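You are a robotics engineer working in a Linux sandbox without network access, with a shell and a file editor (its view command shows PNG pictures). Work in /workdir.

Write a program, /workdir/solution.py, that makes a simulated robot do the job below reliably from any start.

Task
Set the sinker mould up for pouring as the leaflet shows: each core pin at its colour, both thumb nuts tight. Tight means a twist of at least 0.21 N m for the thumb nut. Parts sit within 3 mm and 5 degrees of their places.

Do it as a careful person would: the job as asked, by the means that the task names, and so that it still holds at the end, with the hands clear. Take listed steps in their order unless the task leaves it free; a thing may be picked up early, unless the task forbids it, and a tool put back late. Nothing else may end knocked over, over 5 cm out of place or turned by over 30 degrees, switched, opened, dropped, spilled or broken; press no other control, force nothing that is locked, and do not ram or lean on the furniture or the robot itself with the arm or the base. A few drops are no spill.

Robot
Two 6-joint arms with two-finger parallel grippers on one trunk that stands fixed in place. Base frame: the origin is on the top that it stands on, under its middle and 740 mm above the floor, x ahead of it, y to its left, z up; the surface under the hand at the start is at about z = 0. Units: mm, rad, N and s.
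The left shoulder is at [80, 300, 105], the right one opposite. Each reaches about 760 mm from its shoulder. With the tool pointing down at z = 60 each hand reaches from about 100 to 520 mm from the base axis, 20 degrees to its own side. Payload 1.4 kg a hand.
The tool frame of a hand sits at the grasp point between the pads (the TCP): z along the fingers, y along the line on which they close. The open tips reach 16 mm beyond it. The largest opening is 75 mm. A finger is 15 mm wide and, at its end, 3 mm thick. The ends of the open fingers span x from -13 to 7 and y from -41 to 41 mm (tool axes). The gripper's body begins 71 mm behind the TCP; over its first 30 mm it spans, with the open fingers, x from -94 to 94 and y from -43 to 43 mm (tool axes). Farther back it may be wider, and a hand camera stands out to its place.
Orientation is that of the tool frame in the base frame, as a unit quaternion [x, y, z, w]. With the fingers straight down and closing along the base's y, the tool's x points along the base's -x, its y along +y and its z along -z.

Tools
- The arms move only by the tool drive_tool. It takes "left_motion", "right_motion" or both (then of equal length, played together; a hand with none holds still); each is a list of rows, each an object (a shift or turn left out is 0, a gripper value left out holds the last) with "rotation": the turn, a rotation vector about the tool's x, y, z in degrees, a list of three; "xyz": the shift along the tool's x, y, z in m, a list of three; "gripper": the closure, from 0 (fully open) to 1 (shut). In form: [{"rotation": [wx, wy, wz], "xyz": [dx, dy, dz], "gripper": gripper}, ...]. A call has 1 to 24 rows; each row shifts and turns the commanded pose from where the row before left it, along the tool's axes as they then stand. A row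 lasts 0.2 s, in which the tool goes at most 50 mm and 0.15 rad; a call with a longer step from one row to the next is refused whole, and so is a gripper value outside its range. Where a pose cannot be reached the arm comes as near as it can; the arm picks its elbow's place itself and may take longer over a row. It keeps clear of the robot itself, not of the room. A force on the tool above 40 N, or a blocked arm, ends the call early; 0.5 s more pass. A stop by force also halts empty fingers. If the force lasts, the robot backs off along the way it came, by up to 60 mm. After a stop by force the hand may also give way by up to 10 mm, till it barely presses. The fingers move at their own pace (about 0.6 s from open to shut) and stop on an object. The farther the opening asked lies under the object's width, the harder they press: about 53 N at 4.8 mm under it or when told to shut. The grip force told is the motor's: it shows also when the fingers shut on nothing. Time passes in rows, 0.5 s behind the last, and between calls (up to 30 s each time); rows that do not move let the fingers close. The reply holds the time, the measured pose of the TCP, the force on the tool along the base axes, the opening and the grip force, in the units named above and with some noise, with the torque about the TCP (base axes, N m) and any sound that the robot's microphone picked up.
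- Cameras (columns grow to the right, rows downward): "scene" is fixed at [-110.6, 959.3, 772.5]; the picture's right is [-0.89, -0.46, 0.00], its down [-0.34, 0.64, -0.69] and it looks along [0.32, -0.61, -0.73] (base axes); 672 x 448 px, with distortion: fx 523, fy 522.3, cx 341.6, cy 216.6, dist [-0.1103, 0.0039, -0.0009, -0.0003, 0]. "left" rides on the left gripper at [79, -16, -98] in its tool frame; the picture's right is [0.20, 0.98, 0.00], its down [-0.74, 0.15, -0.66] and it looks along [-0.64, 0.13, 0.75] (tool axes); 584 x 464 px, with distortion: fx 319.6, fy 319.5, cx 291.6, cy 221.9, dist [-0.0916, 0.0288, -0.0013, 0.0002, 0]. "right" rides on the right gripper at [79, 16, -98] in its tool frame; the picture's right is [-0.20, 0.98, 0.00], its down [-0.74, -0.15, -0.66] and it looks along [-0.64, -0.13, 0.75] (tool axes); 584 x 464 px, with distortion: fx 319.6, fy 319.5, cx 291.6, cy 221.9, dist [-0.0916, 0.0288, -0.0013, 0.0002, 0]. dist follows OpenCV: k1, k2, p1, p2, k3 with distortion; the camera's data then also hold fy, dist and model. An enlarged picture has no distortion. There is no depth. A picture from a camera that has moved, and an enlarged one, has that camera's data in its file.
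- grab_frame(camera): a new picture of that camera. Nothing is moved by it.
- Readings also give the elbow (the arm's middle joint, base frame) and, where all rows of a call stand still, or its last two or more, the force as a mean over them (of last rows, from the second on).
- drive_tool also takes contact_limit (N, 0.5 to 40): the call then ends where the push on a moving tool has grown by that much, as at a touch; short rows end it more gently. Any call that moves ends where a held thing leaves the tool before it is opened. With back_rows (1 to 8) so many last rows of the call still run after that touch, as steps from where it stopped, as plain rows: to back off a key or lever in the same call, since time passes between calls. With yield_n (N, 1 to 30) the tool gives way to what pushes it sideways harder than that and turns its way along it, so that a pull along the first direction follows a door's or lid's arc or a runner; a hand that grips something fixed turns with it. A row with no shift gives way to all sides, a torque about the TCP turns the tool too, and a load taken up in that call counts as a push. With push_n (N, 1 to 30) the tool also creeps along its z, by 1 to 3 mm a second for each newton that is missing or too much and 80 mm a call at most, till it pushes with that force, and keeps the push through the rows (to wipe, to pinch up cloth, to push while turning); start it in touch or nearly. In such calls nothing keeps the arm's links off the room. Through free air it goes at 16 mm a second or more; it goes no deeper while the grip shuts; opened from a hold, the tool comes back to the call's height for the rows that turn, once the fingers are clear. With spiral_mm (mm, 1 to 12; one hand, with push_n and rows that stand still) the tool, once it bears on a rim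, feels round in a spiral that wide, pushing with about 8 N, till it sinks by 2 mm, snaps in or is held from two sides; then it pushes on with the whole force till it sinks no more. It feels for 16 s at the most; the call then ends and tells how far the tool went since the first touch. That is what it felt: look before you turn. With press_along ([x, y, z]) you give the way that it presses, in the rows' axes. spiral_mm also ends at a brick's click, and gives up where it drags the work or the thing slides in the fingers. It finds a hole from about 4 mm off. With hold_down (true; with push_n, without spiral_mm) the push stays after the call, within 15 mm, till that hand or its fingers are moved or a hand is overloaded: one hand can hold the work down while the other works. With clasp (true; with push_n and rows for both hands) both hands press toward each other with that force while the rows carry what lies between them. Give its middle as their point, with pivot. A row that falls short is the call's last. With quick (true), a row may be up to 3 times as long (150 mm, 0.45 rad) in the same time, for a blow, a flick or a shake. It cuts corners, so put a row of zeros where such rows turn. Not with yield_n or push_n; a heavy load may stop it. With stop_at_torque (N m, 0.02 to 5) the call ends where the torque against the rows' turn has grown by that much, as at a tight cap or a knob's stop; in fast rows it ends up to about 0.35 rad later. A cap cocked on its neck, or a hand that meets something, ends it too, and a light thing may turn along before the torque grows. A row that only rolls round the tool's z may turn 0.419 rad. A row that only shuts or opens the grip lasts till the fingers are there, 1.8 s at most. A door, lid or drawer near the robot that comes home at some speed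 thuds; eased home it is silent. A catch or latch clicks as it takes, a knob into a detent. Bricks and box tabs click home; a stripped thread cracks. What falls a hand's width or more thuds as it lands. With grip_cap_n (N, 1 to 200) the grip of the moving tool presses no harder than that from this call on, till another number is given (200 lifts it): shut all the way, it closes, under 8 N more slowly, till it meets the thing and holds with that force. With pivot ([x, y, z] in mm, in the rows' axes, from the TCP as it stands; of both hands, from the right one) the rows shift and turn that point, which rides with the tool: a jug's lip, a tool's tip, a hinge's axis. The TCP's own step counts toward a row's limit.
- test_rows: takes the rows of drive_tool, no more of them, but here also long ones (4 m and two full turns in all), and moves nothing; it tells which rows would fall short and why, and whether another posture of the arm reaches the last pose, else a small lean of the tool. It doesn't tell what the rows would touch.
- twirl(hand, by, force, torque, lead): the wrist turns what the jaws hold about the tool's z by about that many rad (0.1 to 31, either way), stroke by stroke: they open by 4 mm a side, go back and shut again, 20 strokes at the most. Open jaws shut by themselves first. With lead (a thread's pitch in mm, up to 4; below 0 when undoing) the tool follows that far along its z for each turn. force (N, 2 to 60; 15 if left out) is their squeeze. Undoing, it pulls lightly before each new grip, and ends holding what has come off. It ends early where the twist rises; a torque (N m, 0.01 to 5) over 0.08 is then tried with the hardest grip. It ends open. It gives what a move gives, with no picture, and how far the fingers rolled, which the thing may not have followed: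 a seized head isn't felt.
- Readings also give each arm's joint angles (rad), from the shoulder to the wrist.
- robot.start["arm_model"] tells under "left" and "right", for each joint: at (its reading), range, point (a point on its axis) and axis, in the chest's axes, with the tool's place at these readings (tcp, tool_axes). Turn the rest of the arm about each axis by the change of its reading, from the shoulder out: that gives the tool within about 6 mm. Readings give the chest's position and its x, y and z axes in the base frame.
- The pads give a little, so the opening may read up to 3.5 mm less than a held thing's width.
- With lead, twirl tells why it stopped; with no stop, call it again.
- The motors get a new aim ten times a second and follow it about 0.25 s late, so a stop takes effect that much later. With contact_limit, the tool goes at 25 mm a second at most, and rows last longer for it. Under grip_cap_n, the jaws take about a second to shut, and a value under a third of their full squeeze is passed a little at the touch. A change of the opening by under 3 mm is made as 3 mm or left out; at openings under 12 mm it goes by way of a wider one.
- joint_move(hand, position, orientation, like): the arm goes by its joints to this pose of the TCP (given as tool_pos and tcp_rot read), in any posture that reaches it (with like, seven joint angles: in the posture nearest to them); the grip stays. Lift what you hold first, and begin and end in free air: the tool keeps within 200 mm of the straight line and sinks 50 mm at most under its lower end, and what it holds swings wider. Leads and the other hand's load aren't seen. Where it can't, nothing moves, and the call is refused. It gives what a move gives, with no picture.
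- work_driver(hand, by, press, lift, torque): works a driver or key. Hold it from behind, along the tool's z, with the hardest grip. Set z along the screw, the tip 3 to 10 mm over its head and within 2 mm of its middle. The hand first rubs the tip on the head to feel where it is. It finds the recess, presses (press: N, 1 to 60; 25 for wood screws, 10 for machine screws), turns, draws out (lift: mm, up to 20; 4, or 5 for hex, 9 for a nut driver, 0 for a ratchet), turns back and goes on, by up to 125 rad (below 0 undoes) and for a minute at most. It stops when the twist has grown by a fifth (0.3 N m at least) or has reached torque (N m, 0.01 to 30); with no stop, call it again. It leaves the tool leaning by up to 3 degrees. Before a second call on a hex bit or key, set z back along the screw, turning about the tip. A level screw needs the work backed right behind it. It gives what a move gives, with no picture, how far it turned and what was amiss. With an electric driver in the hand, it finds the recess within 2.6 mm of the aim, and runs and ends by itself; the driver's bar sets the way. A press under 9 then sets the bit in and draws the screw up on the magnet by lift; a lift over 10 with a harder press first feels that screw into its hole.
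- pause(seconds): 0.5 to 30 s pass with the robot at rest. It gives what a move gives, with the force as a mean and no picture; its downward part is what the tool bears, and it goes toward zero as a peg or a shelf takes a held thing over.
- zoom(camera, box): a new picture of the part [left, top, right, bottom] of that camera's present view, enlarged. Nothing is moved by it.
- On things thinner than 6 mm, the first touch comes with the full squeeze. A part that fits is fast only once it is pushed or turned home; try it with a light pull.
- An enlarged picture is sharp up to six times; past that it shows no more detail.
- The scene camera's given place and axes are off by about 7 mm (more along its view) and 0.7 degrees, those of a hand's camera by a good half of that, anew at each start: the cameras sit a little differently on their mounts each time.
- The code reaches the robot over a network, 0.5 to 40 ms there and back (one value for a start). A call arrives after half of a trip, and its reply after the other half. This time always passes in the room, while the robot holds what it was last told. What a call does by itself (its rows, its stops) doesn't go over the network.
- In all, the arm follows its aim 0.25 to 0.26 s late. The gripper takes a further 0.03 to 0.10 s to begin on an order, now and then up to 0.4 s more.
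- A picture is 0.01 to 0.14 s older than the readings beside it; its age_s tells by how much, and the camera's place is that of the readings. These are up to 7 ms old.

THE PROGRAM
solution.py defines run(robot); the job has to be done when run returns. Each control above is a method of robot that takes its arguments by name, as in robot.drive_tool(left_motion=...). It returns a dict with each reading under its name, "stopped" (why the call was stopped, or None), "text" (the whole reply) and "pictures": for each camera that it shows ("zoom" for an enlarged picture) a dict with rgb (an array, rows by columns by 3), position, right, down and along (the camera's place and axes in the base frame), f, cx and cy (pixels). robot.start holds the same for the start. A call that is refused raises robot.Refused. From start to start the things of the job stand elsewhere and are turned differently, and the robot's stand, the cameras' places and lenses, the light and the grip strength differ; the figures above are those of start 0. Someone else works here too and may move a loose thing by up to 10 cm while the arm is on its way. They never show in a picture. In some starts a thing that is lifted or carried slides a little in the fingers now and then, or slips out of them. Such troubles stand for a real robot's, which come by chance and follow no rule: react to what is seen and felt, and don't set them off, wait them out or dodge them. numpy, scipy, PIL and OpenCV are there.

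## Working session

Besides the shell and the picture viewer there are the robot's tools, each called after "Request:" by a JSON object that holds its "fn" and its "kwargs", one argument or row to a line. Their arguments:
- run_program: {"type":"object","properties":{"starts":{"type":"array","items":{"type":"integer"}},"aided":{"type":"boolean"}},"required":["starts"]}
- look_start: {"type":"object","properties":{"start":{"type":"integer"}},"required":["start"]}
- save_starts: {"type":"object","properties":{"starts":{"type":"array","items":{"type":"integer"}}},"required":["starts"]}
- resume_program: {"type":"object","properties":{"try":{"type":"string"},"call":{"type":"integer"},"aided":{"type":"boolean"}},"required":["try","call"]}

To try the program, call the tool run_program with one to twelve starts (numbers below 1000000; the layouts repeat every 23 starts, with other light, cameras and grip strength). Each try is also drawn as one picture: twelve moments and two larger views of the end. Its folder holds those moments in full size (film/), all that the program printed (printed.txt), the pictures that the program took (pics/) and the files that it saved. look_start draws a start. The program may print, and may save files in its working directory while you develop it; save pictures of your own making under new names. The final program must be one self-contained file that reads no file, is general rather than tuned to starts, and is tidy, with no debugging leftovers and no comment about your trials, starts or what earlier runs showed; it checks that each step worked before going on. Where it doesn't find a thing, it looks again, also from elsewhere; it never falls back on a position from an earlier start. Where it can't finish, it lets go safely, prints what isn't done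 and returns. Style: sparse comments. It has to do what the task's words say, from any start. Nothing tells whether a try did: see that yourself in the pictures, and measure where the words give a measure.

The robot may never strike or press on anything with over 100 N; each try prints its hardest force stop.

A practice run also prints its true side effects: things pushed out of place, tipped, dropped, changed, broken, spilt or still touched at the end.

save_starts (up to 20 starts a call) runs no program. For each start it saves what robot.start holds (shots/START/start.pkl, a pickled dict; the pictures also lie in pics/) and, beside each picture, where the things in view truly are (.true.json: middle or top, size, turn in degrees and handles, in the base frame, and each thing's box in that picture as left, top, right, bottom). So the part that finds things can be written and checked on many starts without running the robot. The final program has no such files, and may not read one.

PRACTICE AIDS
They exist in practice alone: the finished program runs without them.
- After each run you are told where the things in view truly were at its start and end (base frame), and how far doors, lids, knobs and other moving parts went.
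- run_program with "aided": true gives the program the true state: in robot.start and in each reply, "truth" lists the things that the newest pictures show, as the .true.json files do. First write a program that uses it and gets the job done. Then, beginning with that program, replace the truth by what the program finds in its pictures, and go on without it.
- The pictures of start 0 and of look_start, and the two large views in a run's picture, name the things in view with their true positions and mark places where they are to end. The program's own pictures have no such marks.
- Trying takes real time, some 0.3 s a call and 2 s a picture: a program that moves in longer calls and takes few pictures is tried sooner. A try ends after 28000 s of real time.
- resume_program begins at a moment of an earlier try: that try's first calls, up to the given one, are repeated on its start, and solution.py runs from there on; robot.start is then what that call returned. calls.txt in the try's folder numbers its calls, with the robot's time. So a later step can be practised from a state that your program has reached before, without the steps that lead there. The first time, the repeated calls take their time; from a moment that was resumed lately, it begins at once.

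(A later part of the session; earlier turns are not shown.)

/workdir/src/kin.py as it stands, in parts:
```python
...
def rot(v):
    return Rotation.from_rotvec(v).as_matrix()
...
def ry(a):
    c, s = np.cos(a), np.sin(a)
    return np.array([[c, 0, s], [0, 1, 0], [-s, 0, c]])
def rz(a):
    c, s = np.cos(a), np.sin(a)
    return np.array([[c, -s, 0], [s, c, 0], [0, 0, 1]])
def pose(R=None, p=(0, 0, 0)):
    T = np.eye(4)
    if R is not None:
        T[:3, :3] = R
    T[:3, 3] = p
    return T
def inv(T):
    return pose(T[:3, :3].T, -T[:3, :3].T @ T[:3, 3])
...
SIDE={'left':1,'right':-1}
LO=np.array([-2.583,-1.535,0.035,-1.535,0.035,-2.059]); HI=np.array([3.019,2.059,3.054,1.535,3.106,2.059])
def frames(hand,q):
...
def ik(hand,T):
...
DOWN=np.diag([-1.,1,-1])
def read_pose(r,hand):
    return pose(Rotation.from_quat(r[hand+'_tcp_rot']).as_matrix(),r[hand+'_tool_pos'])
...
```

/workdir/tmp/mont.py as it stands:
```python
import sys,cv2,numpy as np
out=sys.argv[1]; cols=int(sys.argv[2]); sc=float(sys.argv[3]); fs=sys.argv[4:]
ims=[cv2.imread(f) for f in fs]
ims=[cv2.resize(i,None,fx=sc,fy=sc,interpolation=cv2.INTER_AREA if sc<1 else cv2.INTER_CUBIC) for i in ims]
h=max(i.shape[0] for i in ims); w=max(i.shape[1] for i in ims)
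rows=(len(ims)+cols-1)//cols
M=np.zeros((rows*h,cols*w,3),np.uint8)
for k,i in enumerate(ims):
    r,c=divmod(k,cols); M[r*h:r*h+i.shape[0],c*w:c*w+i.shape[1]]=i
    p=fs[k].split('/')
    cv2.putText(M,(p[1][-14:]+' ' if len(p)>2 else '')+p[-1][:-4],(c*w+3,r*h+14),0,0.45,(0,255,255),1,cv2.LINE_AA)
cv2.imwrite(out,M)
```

View /workdir/tmp/m.png

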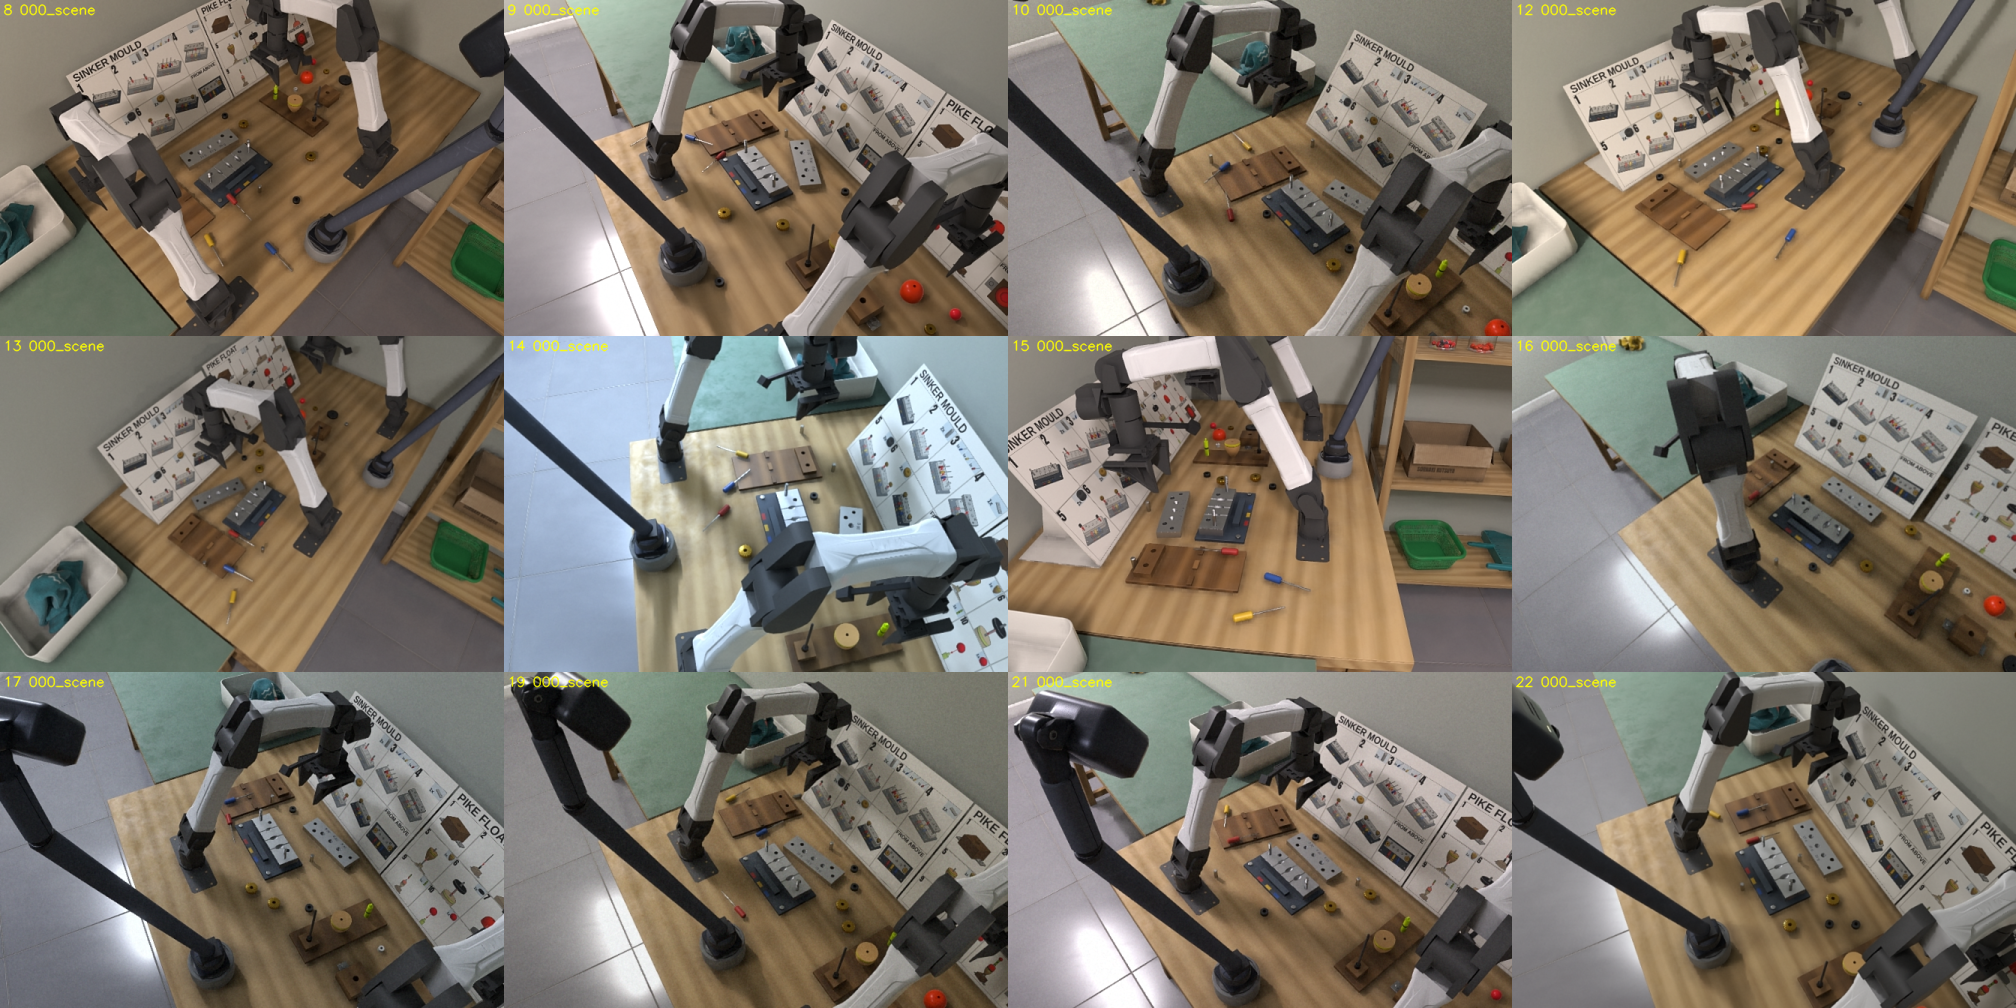

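```bash
cd /workdir; cat > src/dev.py <<'E'
import pickle,time
np.set_printoptions(precision=3,suppress=True,linewidth=150)
class Rec:
    def __init__(s,robot):
        s.r=robot; s.log=[]; s.start=robot.start; s.Refused=robot.Refused; s.n=0
    def __getattr__(s,name):
        def f(**k):
            s.n+=1
            r=getattr(s.r,name)(**k)
            s.log.append((s.n,name,k,{a:b for a,b in r.items() if a!='pictures'}))
            return r
        return f
    def save(s):
        pickle.dump(s.log,open('log.pkl','wb'))
def jm(robot,hand,T):
    try:
        return robot.joint_move(hand=hand,position=[float(v) for v in T[:3,3]],orientation=[float(v) for v in Rotation.from_matrix(T[:3,:3]).as_quat()])
    except robot.Refused as e:
        print('refused',str(e)[:150])
def cam_pose(p):
    return pose(Rotation.from_matrix(np.array([p['right'],p['down'],p['along']]).T).as_matrix(),p['position'])
E
cat src/kin.py src/dev.py > solution.py; cat >> solution.py <<'E'
def run(robot):
    robot=Rec(robot); rng=np.random.default_rng(1)
    p=robot.start['pictures']['scene']; C=cam_pose(p)
    d=C[:3,:3]@[(396-p['cx'])/p['f'],(287-p['cy'])/p['f'],1]; M=C[:3,3]+d*(15-C[2,3])/d[2]; print(M)
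    robot.zoom(camera='scene',box=[326,230,466,345])
    for hand in ('left','right'):
        home=read_pose(robot.start,hand)
        X=inv(home)@cam_pose(robot.start['pictures'][hand])
        up=pose(ry(-0.6)@DOWN,(330,300*SIDE[hand],270))
        jm(robot,hand,up)
        up2=pose(rz(-0.8*SIDE[hand])@ry(-0.6)@DOWN,(280,60*SIDE[hand],270))
        jm(robot,hand,up2)
        n=0
        while n<40:
            R=rot(np.r_[rng.uniform(-.6,.6,2),0])@rz(rng.uniform(-3,3))@DOWN
            T=pose(R,(0,0,0)); Cc=T@X
            look=Cc[:3,:3]@[rng.uniform(-.1,.1),-0.3,1]
            T[:3,3]=M-look*rng.uniform(200,300)-Cc[:3,3]
            q=ik(hand,T)
            if q is None or T[2,3]<100 or look[2]>-0.75 or np.any(q<LO+.05) or np.any(q>HI-.05): continue
            F=frames(hand,q)
            if max(f[0,3] for f in F)>480 or min(f[1,3]*SIDE[hand] for f in F)<-150 or min(F[4][1,3],F[6][1,3])<-170: continue
            if jm(robot,hand,T) is None: continue
            robot.drive_tool(**{hand+'_motion':[{}]})
            robot.grab_frame(camera=hand); n+=1
        jm(robot,hand,up2); jm(robot,hand,up)
    robot.save()
E
```

```text
(no output)
```

Request:
{"fn": "run_program", "kwargs": {
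  "starts": [10],
  "aided": true
}}

```text
start 10: the program ran to its end; ended at 166 s after 249 calls; force stops 0; side effects: none; picture: runs/006_start10/film.png
truly, at the start (base frame, mm): steel dowel middle [487.0, 189.0, 14.0], turned -22.0 degrees; steel dowel middle [225.0, 296.0, 14.0], turned 11.0 degrees; red core pin middle [179.0, 135.0, 8.0], turned -22.0 degrees; yellow core pin middle [336.0, 321.0, 6.0], turned 0.0 degrees; blue core pin middle [210.0, 241.0, 14.0], turned 107.0 degrees; mould top middle [436.0, -42.0, 8.0], turned -77.0 degrees; steel spacer middle [240.0, 61.0, 5.0], turned -144.0 degrees; steel spacer middle [330.0, -125.0, 5.0], turned -82.0 degrees; thumb nut middle [270.0, -139.0, 8.0], turned 100.0 degrees; thumb nut middle [419.0, -172.0, 8.0], turned 18.0 degrees; lime antenna middle [432.0, -290.0, 38.0], turned -90.0 degrees; balsa belly middle [352.0, -290.0, 34.0], turned -90.0 degrees; peg board middle [354.0, -290.0, 17.0], turned -90.0 degrees; float stem middle [272.0, -290.0, 86.0], turned -90.0 degrees; white collar middle [417.0, -375.0, 5.0], turned -90.0 degrees; pin board middle [307.0, 190.0, 10.0], turned -96.0 degrees
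truly, at the end (base frame, mm): steel dowel middle [487.0, 189.0, 14.0], turned -22.0 degrees; steel dowel middle [225.0, 296.0, 14.0], turned 11.0 degrees; red core pin middle [179.0, 135.0, 8.0], turned -22.0 degrees; yellow core pin middle [336.0, 321.0, 6.0], turned 0.0 degrees; blue core pin middle [210.0, 241.0, 14.0], turned 107.0 degrees; mould top middle [436.0, -42.0, 8.0], turned -77.0 degrees; steel spacer middle [240.0, 61.0, 5.0], turned -144.0 degrees; steel spacer middle [330.0, -125.0, 5.0], turned -82.0 degrees; thumb nut middle [270.0, -139.0, 8.0], turned 100.0 degrees; thumb nut middle [419.0, -172.0, 8.0], turned 18.0 degrees; float stem middle [272.0, -290.0, 86.0], turned -90.0 degrees; balsa belly middle [352.0, -290.0, 34.0], turned -90.0 degrees; lime antenna middle [432.0, -290.0, 38.0], turned -90.0 degrees; peg board middle [354.0, -290.0, 17.0], turned -90.0 degrees; pin board middle [307.0, 190.0, 10.0], turned -96.0 degrees; white collar middle [417.0, -375.0, 5.0], turned -90.0 degrees
[305.914  10.885  15.   ]
```

```bash
cd /workdir; d=$(ls -d runs/* | tail -1); ls $d/pics | head -20 | tr '\n' ' '; python3 tmp/mont.py tmp/m.png 4 0.8 $d/pics/001_zoom.png $(ls $d/pics/*_left.png | sed -n 2,8p)
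```

```text
000_left.json 000_left.png 000_right.json 000_right.png 000_scene.json 000_scene.png 001_zoom.json 001_zoom.png 006_left.json 006_left.png 010_left.json 010_left.png 013_left.json 013_left.png 016_left.json 016_left.png 020_left.json 020_left.png 023_left.json 023_left.png 
```

View /workdir/tmp/m.png

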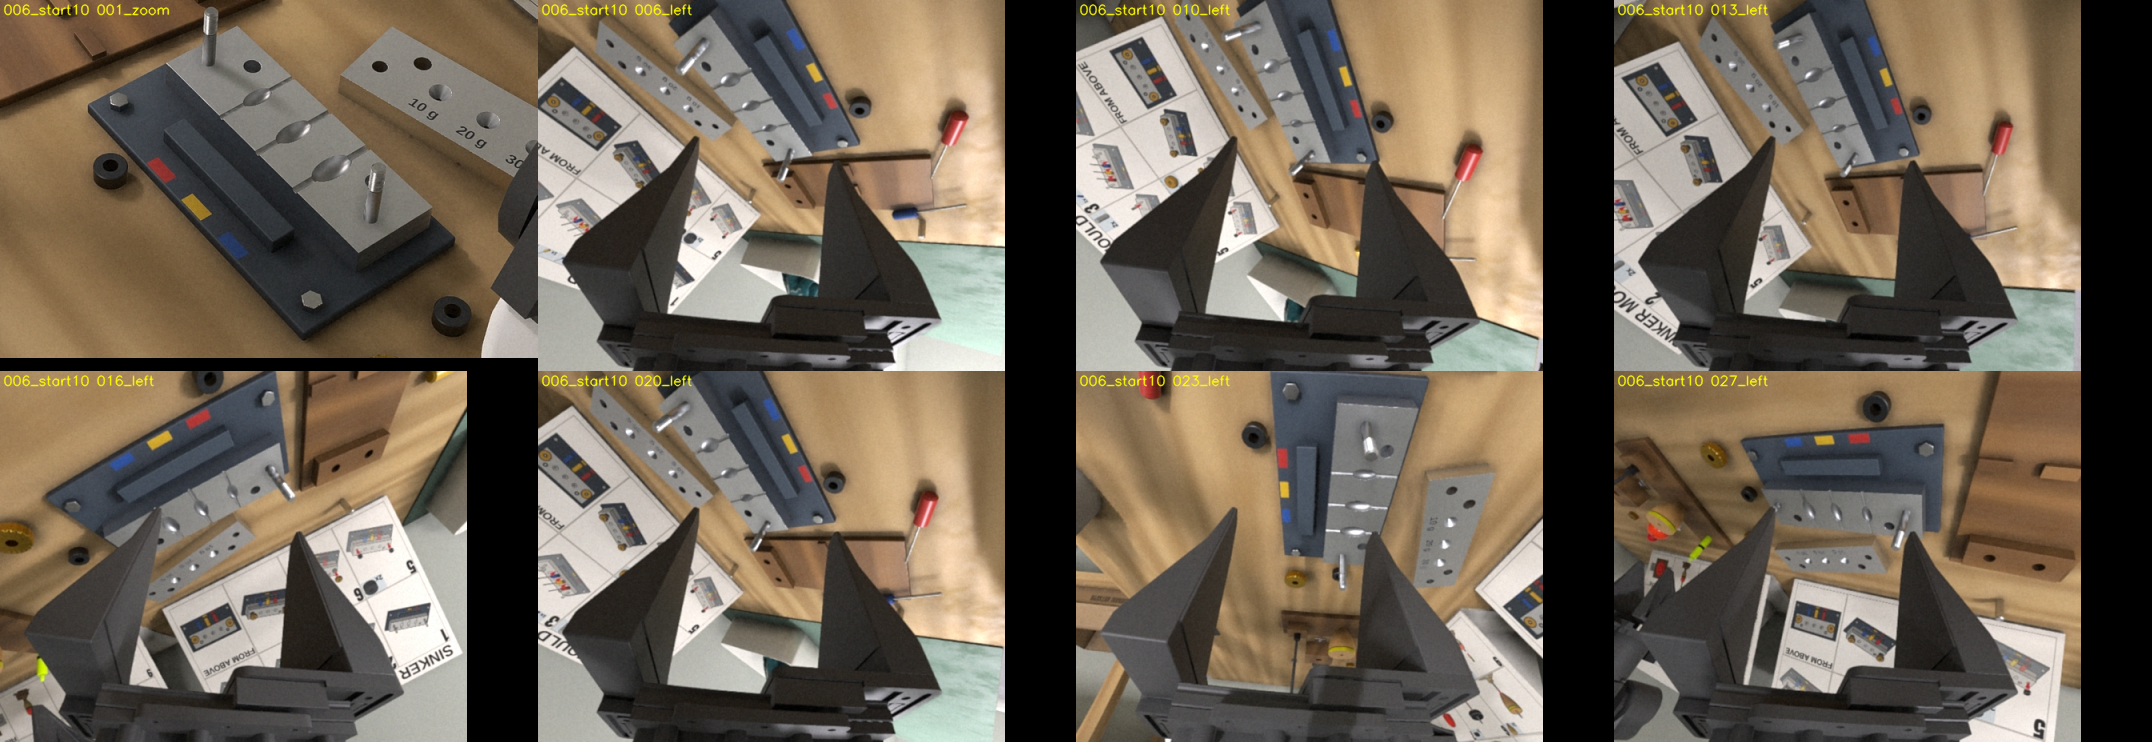

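```bash
cd /workdir; cat > tmp/t.py <<'E'
import sys; sys.path.insert(0,'src')
from kin import *
import pickle,json,glob
from scipy.optimize import least_squares
np.set_printoptions(precision=1,suppress=True,linewidth=150)
S={}
for f in glob.glob('shots/*/pics/*.true.json'):
    for t in json.load(open(f))['things']:
        if t['tilt']==0: S.setdefault(t['name'],set()).add(tuple(t['size']))
print(S)
def cam(f):
    p=json.load(open(f)); return p,pose(Rotation.from_matrix(np.array([p['right'],p['down'],p['along']]).T).as_matrix(),p['position'])
def bp(c,uv,z):
    p,C=c; d=C[:3,:3]@[(uv[0]-p['cx'])/p['f'],(uv[1]-p['cy'])/p['f'],1]; return C[:3,3]+d*(z-C[2,3])/d[2]
A=cam('runs/004_start3/pics/010_zoom.json'); B=cam('runs/006_start10/pics/001_zoom.json')
pa=dict(b=[(236,44),(523,223),(467,313),(176,128)],plate=[(103,201),(437,415),(550,236)],hole=[(272,98)],st=[(221,79),(470,237)],rail=[(218,193),(386,302),(373,324),(204,214)],mark=[(270,297),(326,333)],bolt=[(137,185),(432,377)])
pb=dict(b=[(237,26),(431,206),(361,254),(166,64)],plate=[(88,103),(303,332),(455,237)],hole=[(252,66)],st=[(211,11),(377,167)],rail=[(183,117),(293,229),(273,241),(163,128)],mark=[(196,207),(233,245)],bolt=[(119,100),(312,299)])
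pb={k:[(u/.8,v/.8) for u,v in l] for k,l in pb.items()}
fr=[]
for c,P in((A,pa),(B,pb)):
    b=np.array([bp(c,u,24) for u in P['b']]); x=b[1]+b[2]-b[0]-b[3]; print(np.linalg.norm(x)/2,np.linalg.norm(b[0]+b[1]-b[2]-b[3])/2,b.mean(0),np.degrees(np.arctan2(x[1],x[0])))
    fr.append(inv(pose(rz(np.arctan2(x[1],x[0])),b.mean(0)-[0,0,24])))
for k in pa:
    for u,v in zip(pa[k],pb[k]):
        f=lambda z:[(fr[0]@np.r_[bp(A,u,z),1])[:3],(fr[1]@np.r_[bp(B,v,z),1])[:3]]
        z=min(np.arange(-20,90,.2),key=lambda z:np.linalg.norm(f(z)[0]-f(z)[1])); print(k,*f(z))
E
python3 tmp/t.py
```

```text
{'steel dowel': {(10.0, 10.0, 28.0)}, 'red core pin': {(13.0, 94.0, 13.0)}, 'yellow core pin': {(13.0, 94.0, 13.0)}, 'blue core pin': {(13.0, 94.0, 13.0)}, 'mould top': {(172.0, 54.0, 16.0)}, 'steel spacer': {(20.0, 19.0, 10.0)}, 'thumb nut': {(31.0, 31.0, 15.0)}, 'lime antenna': {(12.0, 11.0, 56.0)}, 'balsa belly': {(46.0, 44.0, 48.0)}, 'peg board': {(80.0, 225.0, 34.0)}, 'float stem': {(12.0, 12.0, 152.0)}, 'white collar': {(14.0, 13.0, 10.0)}, 'pin board': {(114.0, 220.0, 20.0)}, 'red sight bead': {(23.0, 22.0, 20.0)}, 'large brass ring': {(21.0, 20.0, 9.0)}, 'orange crown': {(46.0, 44.0, 30.0)}, 'pike float leaflet': {(420.0, 193.0, 265.0)}, 'black band': {(46.0, 44.0, 9.0)}, 'sinker mould leaflet': {(420.0, 193.0, 265.0)}, 'small steel ring': {(15.0, 14.0, 9.0)}}
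174.15929355762398 55.15366423015412 [352.6  20.5  24. ] -89.46233773546585
171.3135873577507 53.74310849403443 [333.3  20.9  24. ] -89.27135997511422
b [-88.1  28.6  21.4] [-87.8  28.9  21.4]
b [86.7 26.8 26. ] [85.5 25.2 26. ]
b [ 87.8 -28.1  26.2] [ 88.  -27.9  26.2]
b [-87.  -27.3  22.6] [-86.5 -26.3  22.6]
plate [-98.5 -76.8   9.4] [-97.6 -75.2   9.4]
plate [101.3 -75.2  10.2] [100.2 -76.9  10.2]
plate [100.   35.    6.6] [99.1 33.9  6.6]
hole [-55.3  13.4  23.4] [-55.   13.8  23.4]
st [-72.2  -6.3  66.8] [-72.1  -6.1  66.8]
st [73.  -7.8 69.2] [72.4 -8.7 69.2]
rail [-50.1 -43.3  19.4] [-49.3 -41.9  19.4]
rail [ 51.3 -44.3  21.6] [ 51.5 -44.   21.6]
rail [ 52.  -57.2  21.4] [ 51.4 -57.9  21.4]
rail [-49.9 -56.1  18.6] [-49.8 -56.   18.6]
mark [ -0.  -70.8   7.6] [  0.3 -70.2   7.6]
mark [ 33.6 -70.8   8.8] [ 33.8 -70.5   8.8]
bolt [-88.9 -60.3  10.2] [-88.4 -59.3  10.2]
bolt [ 89.6 -61.9  15.2] [ 89.5 -62.2  15.2]
```

```bash
cd /workdir; cat > src/vis0.py <<'E'
from kin import *
import cv2,json
def apply(T,P): return np.asarray(P,float)@T[:3,:3].T+T[:3,3]
def unit(v): return v/np.maximum(np.linalg.norm(v,axis=-1,keepdims=True),1e-9)
class View:
    def __init__(s,pic):
        s.rgb=pic['rgb']; s.h,s.w=s.rgb.shape[:2]
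        s.f=np.array([pic['f'],pic.get('fy',pic['f'])]); s.c=np.array([pic['cx'],pic['cy']])+s.off
        s.dist=np.array(pic.get('dist',np.zeros(5)),float)
        s.T=pose(Rotation.from_matrix(np.array([pic['right'],pic['down'],pic['along']]).T).as_matrix(),pic['position'])
        s.free=np.ones((s.h,s.w),np.uint8)
        s.img=cv2.GaussianBlur(s.rgb.astype(np.float32),(0,0),0.7)@np.array([[.58,1.1,.6],[.58,-1.1,.6],[.58,0,-1.2]],np.float32)
    off=0.
    def project(s,P):
        z=np.maximum(P[...,2],1e-3); x,y=P[...,0]/z,P[...,1]/z
        k1,k2,p1,p2,k3=s.dist; r=np.minimum(x*x+y*y,2.0); g=1+r*(k1+r*(k2+r*k3))
        return np.stack([x*g+2*p1*x*y+p2*(r+2*x*x),y*g+p1*(r+2*y*y)+2*p2*x*y],-1)*s.f+s.c
    def rays(s,uv):
        K=np.array([[s.f[0],0,s.c[0]],[0,s.f[1],s.c[1]],[0,0,1]])
        n=cv2.undistortPoints(np.asarray(uv,float).reshape(-1,1,2),K,s.dist)[:,0]
        return np.c_[n,np.ones(len(n))]
    def sees(s,uv,m=3):
        ok=(uv[:,0]>m)&(uv[:,1]>m)&(uv[:,0]<s.w-1-m)&(uv[:,1]<s.h-1-m)
        i=uv[ok].astype(int); ok[ok]=s.free[i[:,1],i[:,0]]>0
        return ok
def load(f):
    p=json.load(open(f[:-4]+'.json')); p['rgb']=cv2.imread(f)[...,::-1].copy(); return View(p)
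def sample(img,uv):
    uv=uv.astype(np.float32); return cv2.remap(img,uv[...,0],uv[...,1],cv2.INTER_LINEAR,borderMode=cv2.BORDER_REPLICATE)
def line(a,b,n):
    a,b=np.array(a,float),np.array(b,float); t=(np.arange(n)+1)/(n+1)
    return np.c_[a+t[:,None]*(b-a),np.tile(unit(b-a),(n,1))]
def circle(c,r,n):
    a=np.arange(n)*2*np.pi/n; u=np.c_[np.cos(a),np.sin(a),0*a]
    return np.c_[c+r*u,-u[:,1],u[:,0],0*a]
def rect(x0,x1,y0,y1,z,nx,ny):
    return np.vstack([line((x0,y0,z),(x1,y0,z),nx),line((x1,y0,z),(x1,y1,z),ny),line((x1,y1,z),(x0,y1,z),nx),line((x0,y1,z),(x0,y0,z),ny)])
def facing(E,eye):
    return E[(eye[0]-E[:,0])*E[:,4]-(eye[1]-E[:,1])*E[:,3]>0]
def sides(c,r,z0,z1,eye,n):
    d=eye[:2]-c; a=np.arctan2(d[1],d[0]); b=np.arccos(min(1,r/np.hypot(*d)))
    return np.vstack([line([*(c+r*np.array([np.cos(a+k*b),np.sin(a+k*b)])),z0],[*(c+r*np.array([np.cos(a+k*b),np.sin(a+k*b)])),z1],n) for k in(-1,1)])
def hidden(P,eye,boxes):
    d=eye-P; d=np.where(np.abs(d)<1e-9,1e-9,d); out=np.zeros(len(P),bool)
    for lo,hi in boxes:
        a,b=(np.array(lo)+.2-P)/d,(np.array(hi)-.2-P)/d
        t0,t1=np.minimum(a,b).max(1),np.maximum(a,b).min(1)
        out|=(t1>t0)&(t0>0)
    return out
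def trace(v,T,E):
    uv=v.project(apply(T,E[:,:3])); t=unit(v.project(apply(T,E[:,:3]+.1*E[:,3:6]))-uv)
    return uv,np.c_[t[:,1],-t[:,0]]
def peaks(v,uv,n,reach):
    st=np.arange(-reach-2,reach+2.1,.5); t=np.c_[-n[:,1],n[:,0]]
    base=uv[:,None]+st[None,:,None]*n[:,None]
    pr=sum(sample(v.img,base+k*t[:,None]) for k in(-1.5,0,1.5))/3
    g=np.linalg.norm(pr[:,4:]-pr[:,:-4],axis=2)/2; st=st[3:-3]
    a,b,c=g[:,:-2],g[:,1:-1],g[:,2:]
    ok=(b>=a)&(b>c)
    return st+.25*(a-c)/np.minimum(a-2*b+c,-1e-6)*ok,b*ok
def fit(v,model,T,reaches=(6,3,2)):
    for reach in reaches:
        E=model(inv(T)[:3,3]); uv,n=trace(v,T,E); ok=v.sees(uv); E,uv,n=E[ok],uv[ok],n[ok]
        if len(E)<10: return T,0,None
        off,g=peaks(v,uv,n,reach); g=g*g/(g*g+36)
        for sg in np.geomspace(reach/1.5,max(reach/4,.5),4):
            res=lambda T:((v.project(apply(T,E[:,:3]))-uv)*n).sum(1)
            r0=res(T); W=g*np.exp(-.5*((off-r0[:,None])/sg)**2); k=W.argmax(1); i=np.arange(len(k)); w=W[i,k]; e=off[i,k]-r0
            J=np.stack([(res(T@nudge(d*1e-4))-r0)/1e-4 for d in np.eye(6)],1)
            T=T@nudge(np.linalg.solve(J.T@(J*w[:,None])+np.diag([.01]*3+[100]*3),J.T@(w*e)))
    return T,w.mean(),(E,uv+n*off[i,k][:,None],n,w,e)
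def nudge(d): return pose(rot(d[3:]),d[:3])
def coarse(v,model,T,reach,step=3):
    im=cv2.GaussianBlur(v.img,(0,0),step/2); gx,gy=cv2.Sobel(im,-1,1,0)/8,cv2.Sobel(im,-1,0,1)/8
    A=np.dstack([(gx*gx-gy*gy).sum(2),2*(gx*gy).sum(2)])/((gx*gx+gy*gy).sum(2)+16)[...,None]*v.free[...,None]
    s=np.arange(-reach,reach+1,step); S=np.stack(np.meshgrid(s,s),-1).reshape(-1,2); best=[]
    for a in(-.08,-.04,0,.04,.08):
      for k in (.94,.97,1,1.03,1.06):
        T1=T@pose(rz(a)); T1[:3,3]*=k
        uv,n=trace(v,T1,model(inv(T1)[:3,3]))
        m=cv2.remap(A.astype(np.float32),(uv[:,None]+S).astype(np.float32),None,cv2.INTER_NEAREST)
        sc=(m[...,0]*(n[:,0]**2-n[:,1]**2)[:,None]+m[...,1]*(2*n[:,0]*n[:,1])[:,None]).mean(0)
        c=v.project(T1[:3,3]); r=unit(v.rays([c,c+S[sc.argmax()]]))
        best.append((sc.max(),pose(rot(np.cross(r[0],r[1])))@T1))
    return [t for _,t in sorted(best,key=lambda b:-b[0])[:4]]
def draw(v,model,T,im=None,k=2):
    if im is None: im=cv2.resize(v.rgb[...,::-1],None,fx=k,fy=k,interpolation=cv2.INTER_CUBIC)
    uv,n=trace(v,T,model(inv(T)[:3,3]))
    for p in uv[v.sees(uv)]: cv2.circle(im,tuple(np.round(((p+.5)*k-.5)*16).astype(int)),16,(0,255,0),-1,cv2.LINE_AA,4)
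    return im
E
cat > tmp/geo.py <<'E'
import sys; sys.path.insert(0,'src')
from vis0 import *
import pickle,glob
from scipy.optimize import least_squares
np.set_printoptions(precision=2,suppress=True,linewidth=150)
G=dict(px=100,py0=-76,py1=34,pz=8,rx=51,ry0=-57,ry1=-43,rz=18,mx=34,mw=9,my0=-75,my1=-65,hx=55,hy=13,hr=5.5,sx=72,sy=-7,sr=4,by=27)
def mould(eye,g=G,eye0=None,keep=None):
    e0=eye if eye0 is None else eye0
    E=[rect(-g['px'],g['px'],g['py0'],g['py1'],g['pz'],40,22),rect(-86,86,-g['by'],g['by'],24,40,14),rect(-g['rx'],g['rx'],g['ry0'],g['ry1'],g['rz'],20,4)]
    for k in(-1,0,1): E.append(rect(k*g['mx']-g['mw'],k*g['mx']+g['mw'],g['my0'],g['my1'],g['pz'],6,3))
    for k in(-1,1):
        E.append(circle(np.array([k*g['hx'],g['hy'],24]),g['hr'],16)); E.append(sides(np.array([k*g['sx'],g['sy']]),g['sr'],26,62,e0,10))
    E=np.vstack(E); E=np.c_[E,np.arange(len(E))]
    if keep is not None: return E[keep]
    return E[~hidden(E[:,:3],eye,[((-86,-27,8),(86,27,24)),((-51,-57,8),(51,-43,18))])]
if __name__=='__main__':
    d='runs/006_start10'; M=pose(rz(-np.pi/2),(330,20,0)); out=[]; ims=[]
    for hand in('left','right'):
        fs=sorted(glob.glob(f'{d}/pics/*_{hand}.png'))[1:]; V=[load(f) for f in fs]
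        mx=np.max([v.rgb.max(2) for v in V],0); med=np.percentile([v.rgb.max(2) for v in V],75,axis=0)
        free=cv2.erode((med>110).astype(np.uint8),np.ones((9,9)))
        for f,v in zip(fs,V):
            v.free=free
            T,sc,data=max((fit(v,mould,t,(10,6,3,2)) for t in coarse(v,mould,inv(v.T)@M,45)),key=lambda r:r[1])
            out.append((f,hand,T,sc,data)); ims.append(draw(v,mould,T,k=1))
    print(np.array([o[3] for o in out]))
    pickle.dump(out,open('tmp/geo.pkl','wb'))
    cv2.imwrite('tmp/m.png',np.vstack([np.hstack(ims[i:i+3]) for i in(0,40)]))
E
time python3 tmp/geo.py
```

```text
[0.57 0.51 0.57 0.48 0.55 0.38 0.56 0.45 0.52 0.56 0.54 0.52 0.57 0.48 0.52 0.43 0.48 0.52 0.51 0.57 0.55 0.39 0.47 0.48 0.53 0.38 0.53 0.44 0.5
 0.49 0.35 0.5  0.49 0.52 0.55 0.48 0.45 0.55 0.6  0.54 0.53 0.52 0.52 0.51 0.46 0.52 0.52 0.48 0.52 0.49 0.51 0.5  0.56 0.62 0.57 0.52 0.5  0.48
 0.5  0.53 0.52 0.52 0.51 0.55 0.49 0.61 0.55 0.47 0.46 0.5  0.5  0.48 0.59 0.49 0.43 0.52 0.53 0.52 0.49 0.47]
real	0m33.960s
user	0m33.222s
sys	0m1.708s
```

View /workdir/tmp/m.png

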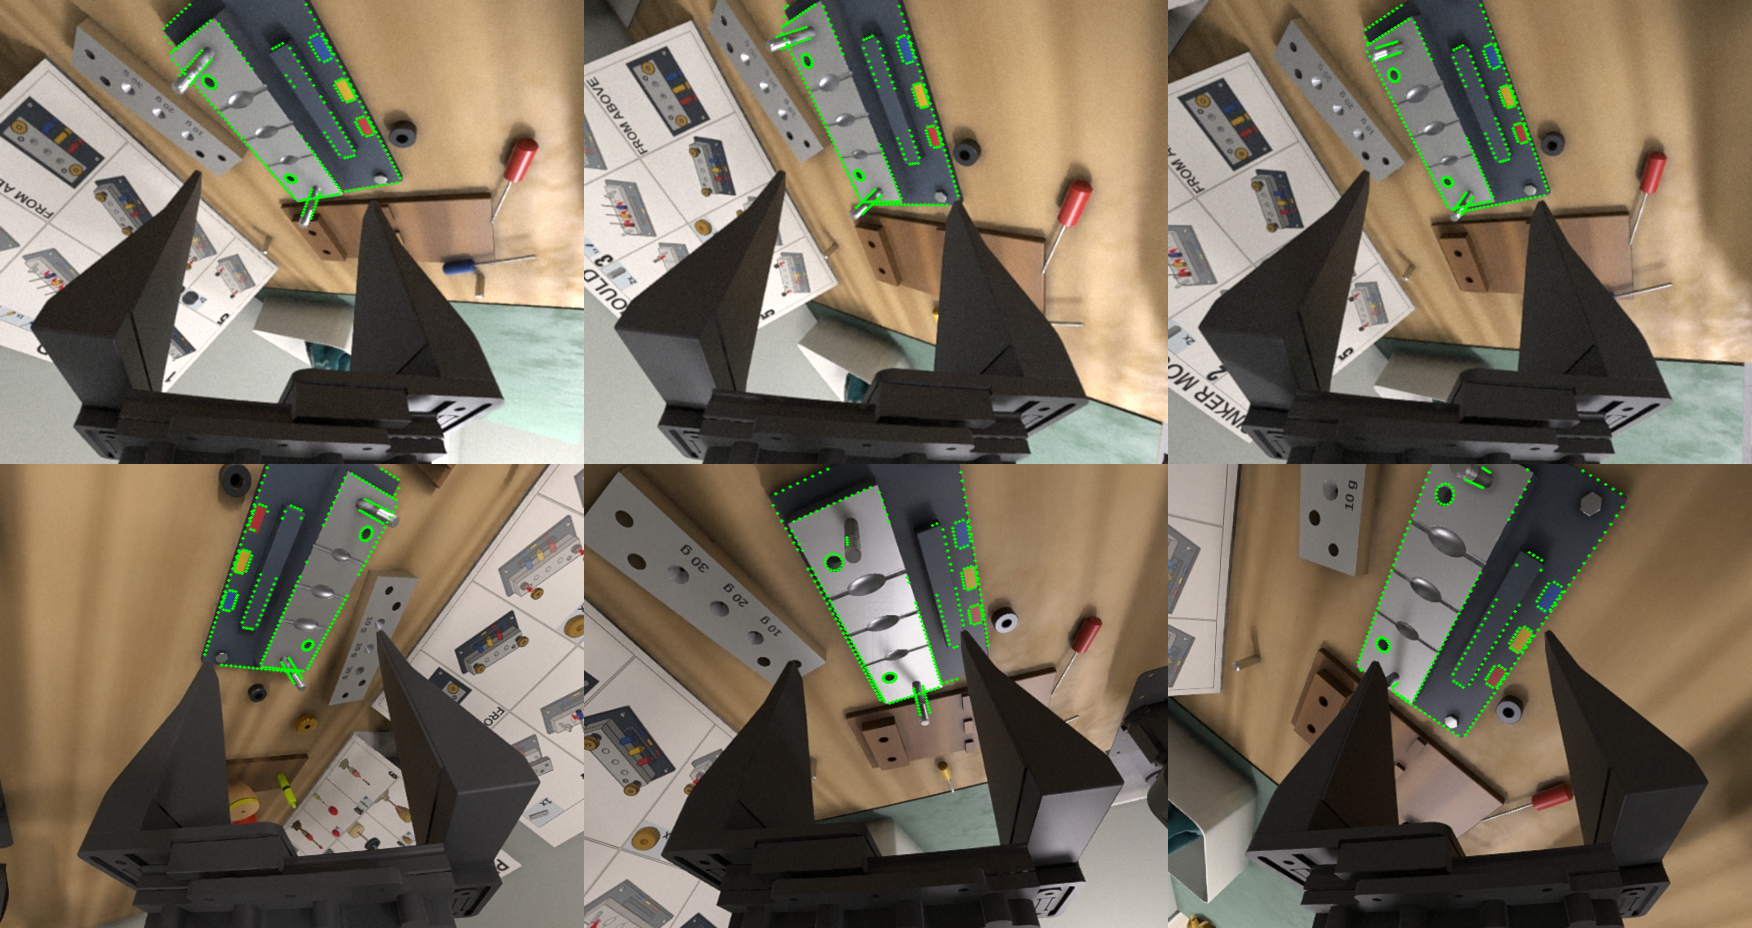

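```bash
cd /workdir; cat src/kin.py src/dev.py > solution.py; cat >> solution.py <<'E'
def run(robot):
    robot=Rec(robot); M=np.array([308,20,15.])
    X={h:inv(read_pose(robot.start,h))@cam_pose(robot.start['pictures'][h]) for h in SIDE}
    def view(hand,target,yaw,tilt,dist,boxes):
        T=pose(rz(yaw)@ry(tilt)@DOWN); Cc=T@X[hand]; look=Cc[:3,:3]@[0,-0.3,1]
        T[:3,3]=np.array(target)-look*dist-Cc[:3,3]
        if ik(hand,T) is None or T[2,3]<50: print('no',target,yaw,tilt,T[:3,3]); return
        if jm(robot,hand,T) is None: return
        robot.drive_tool(**{hand+'_motion':[{}]})
        robot.grab_frame(camera=hand)
        for w in boxes: robot.zoom(camera=hand,box=[292-w,max(0,126-int(w*.79)),292+w,max(0,126-int(w*.79))+2*int(w*.79)])
    up=lambda hand:jm(robot,hand,pose(ry(-0.6)@DOWN,(330,300*SIDE[hand],270)))
    up2=lambda hand:jm(robot,hand,pose(rz(-0.8*SIDE[hand])@ry(-0.6)@DOWN,(280,60*SIDE[hand],270)))
    for hand in ('right','left'):
        s=SIDE[hand]; up(hand); up2(hand)
        for yaw,tilt in ((0,0),(0,.3),(0,-.3),(-s*.8,0),(-s*1.57,0),(-s*1.57,-.3),(-s*2.4,0),(-s*2.5,.3),(s*.7,.3)):
            view(hand,M,yaw,tilt,250,[140])
        if hand=='right':
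            for tg in ((270,-139,8),(330,-125,5)):
                view(hand,tg,0,0,190,[49]); view(hand,tg,0.3,-.5,260,[49])
            view(hand,(436,-42,16),0,0,230,[140]); view(hand,(436,-42,16),1.5,0,230,[120])
        else:
            view(hand,(179,135,8),-1.9,0,200,[90]); view(hand,(179,135,8),-.4,0.2,200,[90])
            view(hand,(487,189,14),0,-.4,240,[49])
            view(hand,(325,92,50),-.5,-.4,200,[55])
        up2(hand); up(hand)
    T=pose(rz(1.57)@ry(-0.95)@DOWN,(300,-200,230))
    jm(robot,'right',T)
    for yaw,g in ((0,0),(-1.57,0),(1.3,0),(-1.57,1)):
        jm(robot,'left',pose(rz(yaw)@DOWN,(280,130,160)))
        robot.drive_tool(left_motion=[{'gripper':g}])
        robot.grab_frame(camera='right'); robot.zoom(camera='right',box=[200,100,440,290])
    robot.save()
E
```

```text
(no output)
```

Request:
{"fn": "run_program", "kwargs": {
  "starts": [10],
  "aided": true
}}

```text
start 10: the program ran to its end; ended at 46 s after 81 calls; force stops 0; side effects: none; picture: runs/007_start10/film.png
truly, at the start (base frame, mm): steel dowel middle [487.0, 189.0, 14.0], turned -22.0 degrees; steel dowel middle [225.0, 296.0, 14.0], turned 11.0 degrees; red core pin middle [179.0, 135.0, 8.0], turned -22.0 degrees; yellow core pin middle [336.0, 321.0, 6.0], turned 0.0 degrees; blue core pin middle [210.0, 241.0, 14.0], turned 107.0 degrees; mould top middle [436.0, -42.0, 8.0], turned -77.0 degrees; steel spacer middle [240.0, 61.0, 5.0], turned -144.0 degrees; steel spacer middle [330.0, -125.0, 5.0], turned -82.0 degrees; thumb nut middle [270.0, -139.0, 8.0], turned 100.0 degrees; thumb nut middle [419.0, -172.0, 8.0], turned 18.0 degrees; lime antenna middle [432.0, -290.0, 38.0], turned -90.0 degrees; balsa belly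 middle [352.0, -290.0, 34.0], turned -90.0 degrees; peg board middle [354.0, -290.0, 17.0], turned -90.0 degrees; float stem middle [272.0, -290.0, 86.0], turned -90.0 degrees; white collar middle [417.0, -375.0, 5.0], turned -90.0 degrees; pin board middle [307.0, 190.0, 10.0], turned -96.0 degrees
truly, at the end (base frame, mm): steel dowel middle [487.0, 189.0, 14.0], turned -22.0 degrees; steel dowel middle [225.0, 296.0, 14.0], turned 11.0 degrees; red core pin middle [179.0, 135.0, 8.0], turned -22.0 degrees; yellow core pin middle [336.0, 321.0, 6.0], turned 0.0 degrees; blue core pin middle [210.0, 241.0, 14.0], turned 107.0 degrees; mould top middle [436.0, -42.0, 8.0], turned -77.0 degrees; steel spacer middle [240.0, 61.0, 5.0], turned -144.0 degrees; steel spacer middle [330.0, -125.0, 5.0], turned -82.0 degrees; thumb nut middle [270.0, -139.0, 8.0], turned 100.0 degrees; thumb nut middle [419.0, -172.0, 8.0], turned 18.0 degrees; pin board middle [307.0, 190.0, 10.0], turned -96.0 degrees; float stem middle [272.0, -290.0, 86.0], turned -90.0 degrees; balsa belly middle [352.0, -290.0, 34.0], turned -90.0 degrees; lime antenna middle [432.0, -290.0, 38.0], turned -90.0 degrees; peg board middle [354.0, -290.0, 17.0], turned -90.0 degrees; white collar middle [417.0, -375.0, 5.0], turned -90.0 degrees
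no [308.  20.  15.] 0 0 [280.555  25.295 155.684]
no [308.  20.  15.] 0 0.3 [323.356  25.295 157.511]
no [308.  20.  15.] 0.8 0 [285.08    4.001 155.684]
no [308.  20.  15.] 1.57 0 [302.683  -7.441 155.684]
no [308.  20.  15.] 2.4 0 [324.661  -2.443 155.684]
no [308.  20.  15.] 2.5 0.3 [292.529  24.948 157.511]
no [308.  20.  15.] -0.7 0.3 [323.156  14.158 157.511]
no (436, -42, 16) 0 0 [416.987 -38.456 137.662]
no (436, -42, 16) 1.5 0 [431.12  -60.715 137.662]
no [308.  20.  15.] 0 0 [282.078  15.799 153.934]
no [308.  20.  15.] 0 0.3 [324.293  15.799 155.389]
no [308.  20.  15.] -0.8 0 [286.927  35.669 153.934]
no [308.  20.  15.] -1.57 0 [303.779  45.919 153.934]
no [308.  20.  15.] 0.7 0.3 [323.168  27.284 155.389]
refused it found no way there; nothing moved
```

```bash
cd /workdir; d=$(ls -d runs/* | tail -1); python3 tmp/mont.py tmp/m.png 4 0.85 $(ls $d/pics/*_zoom.png | tail -14 | head -10) $(ls $d/pics/*_right.png | tail -4 | head -2)
```

```text
(no output)
```

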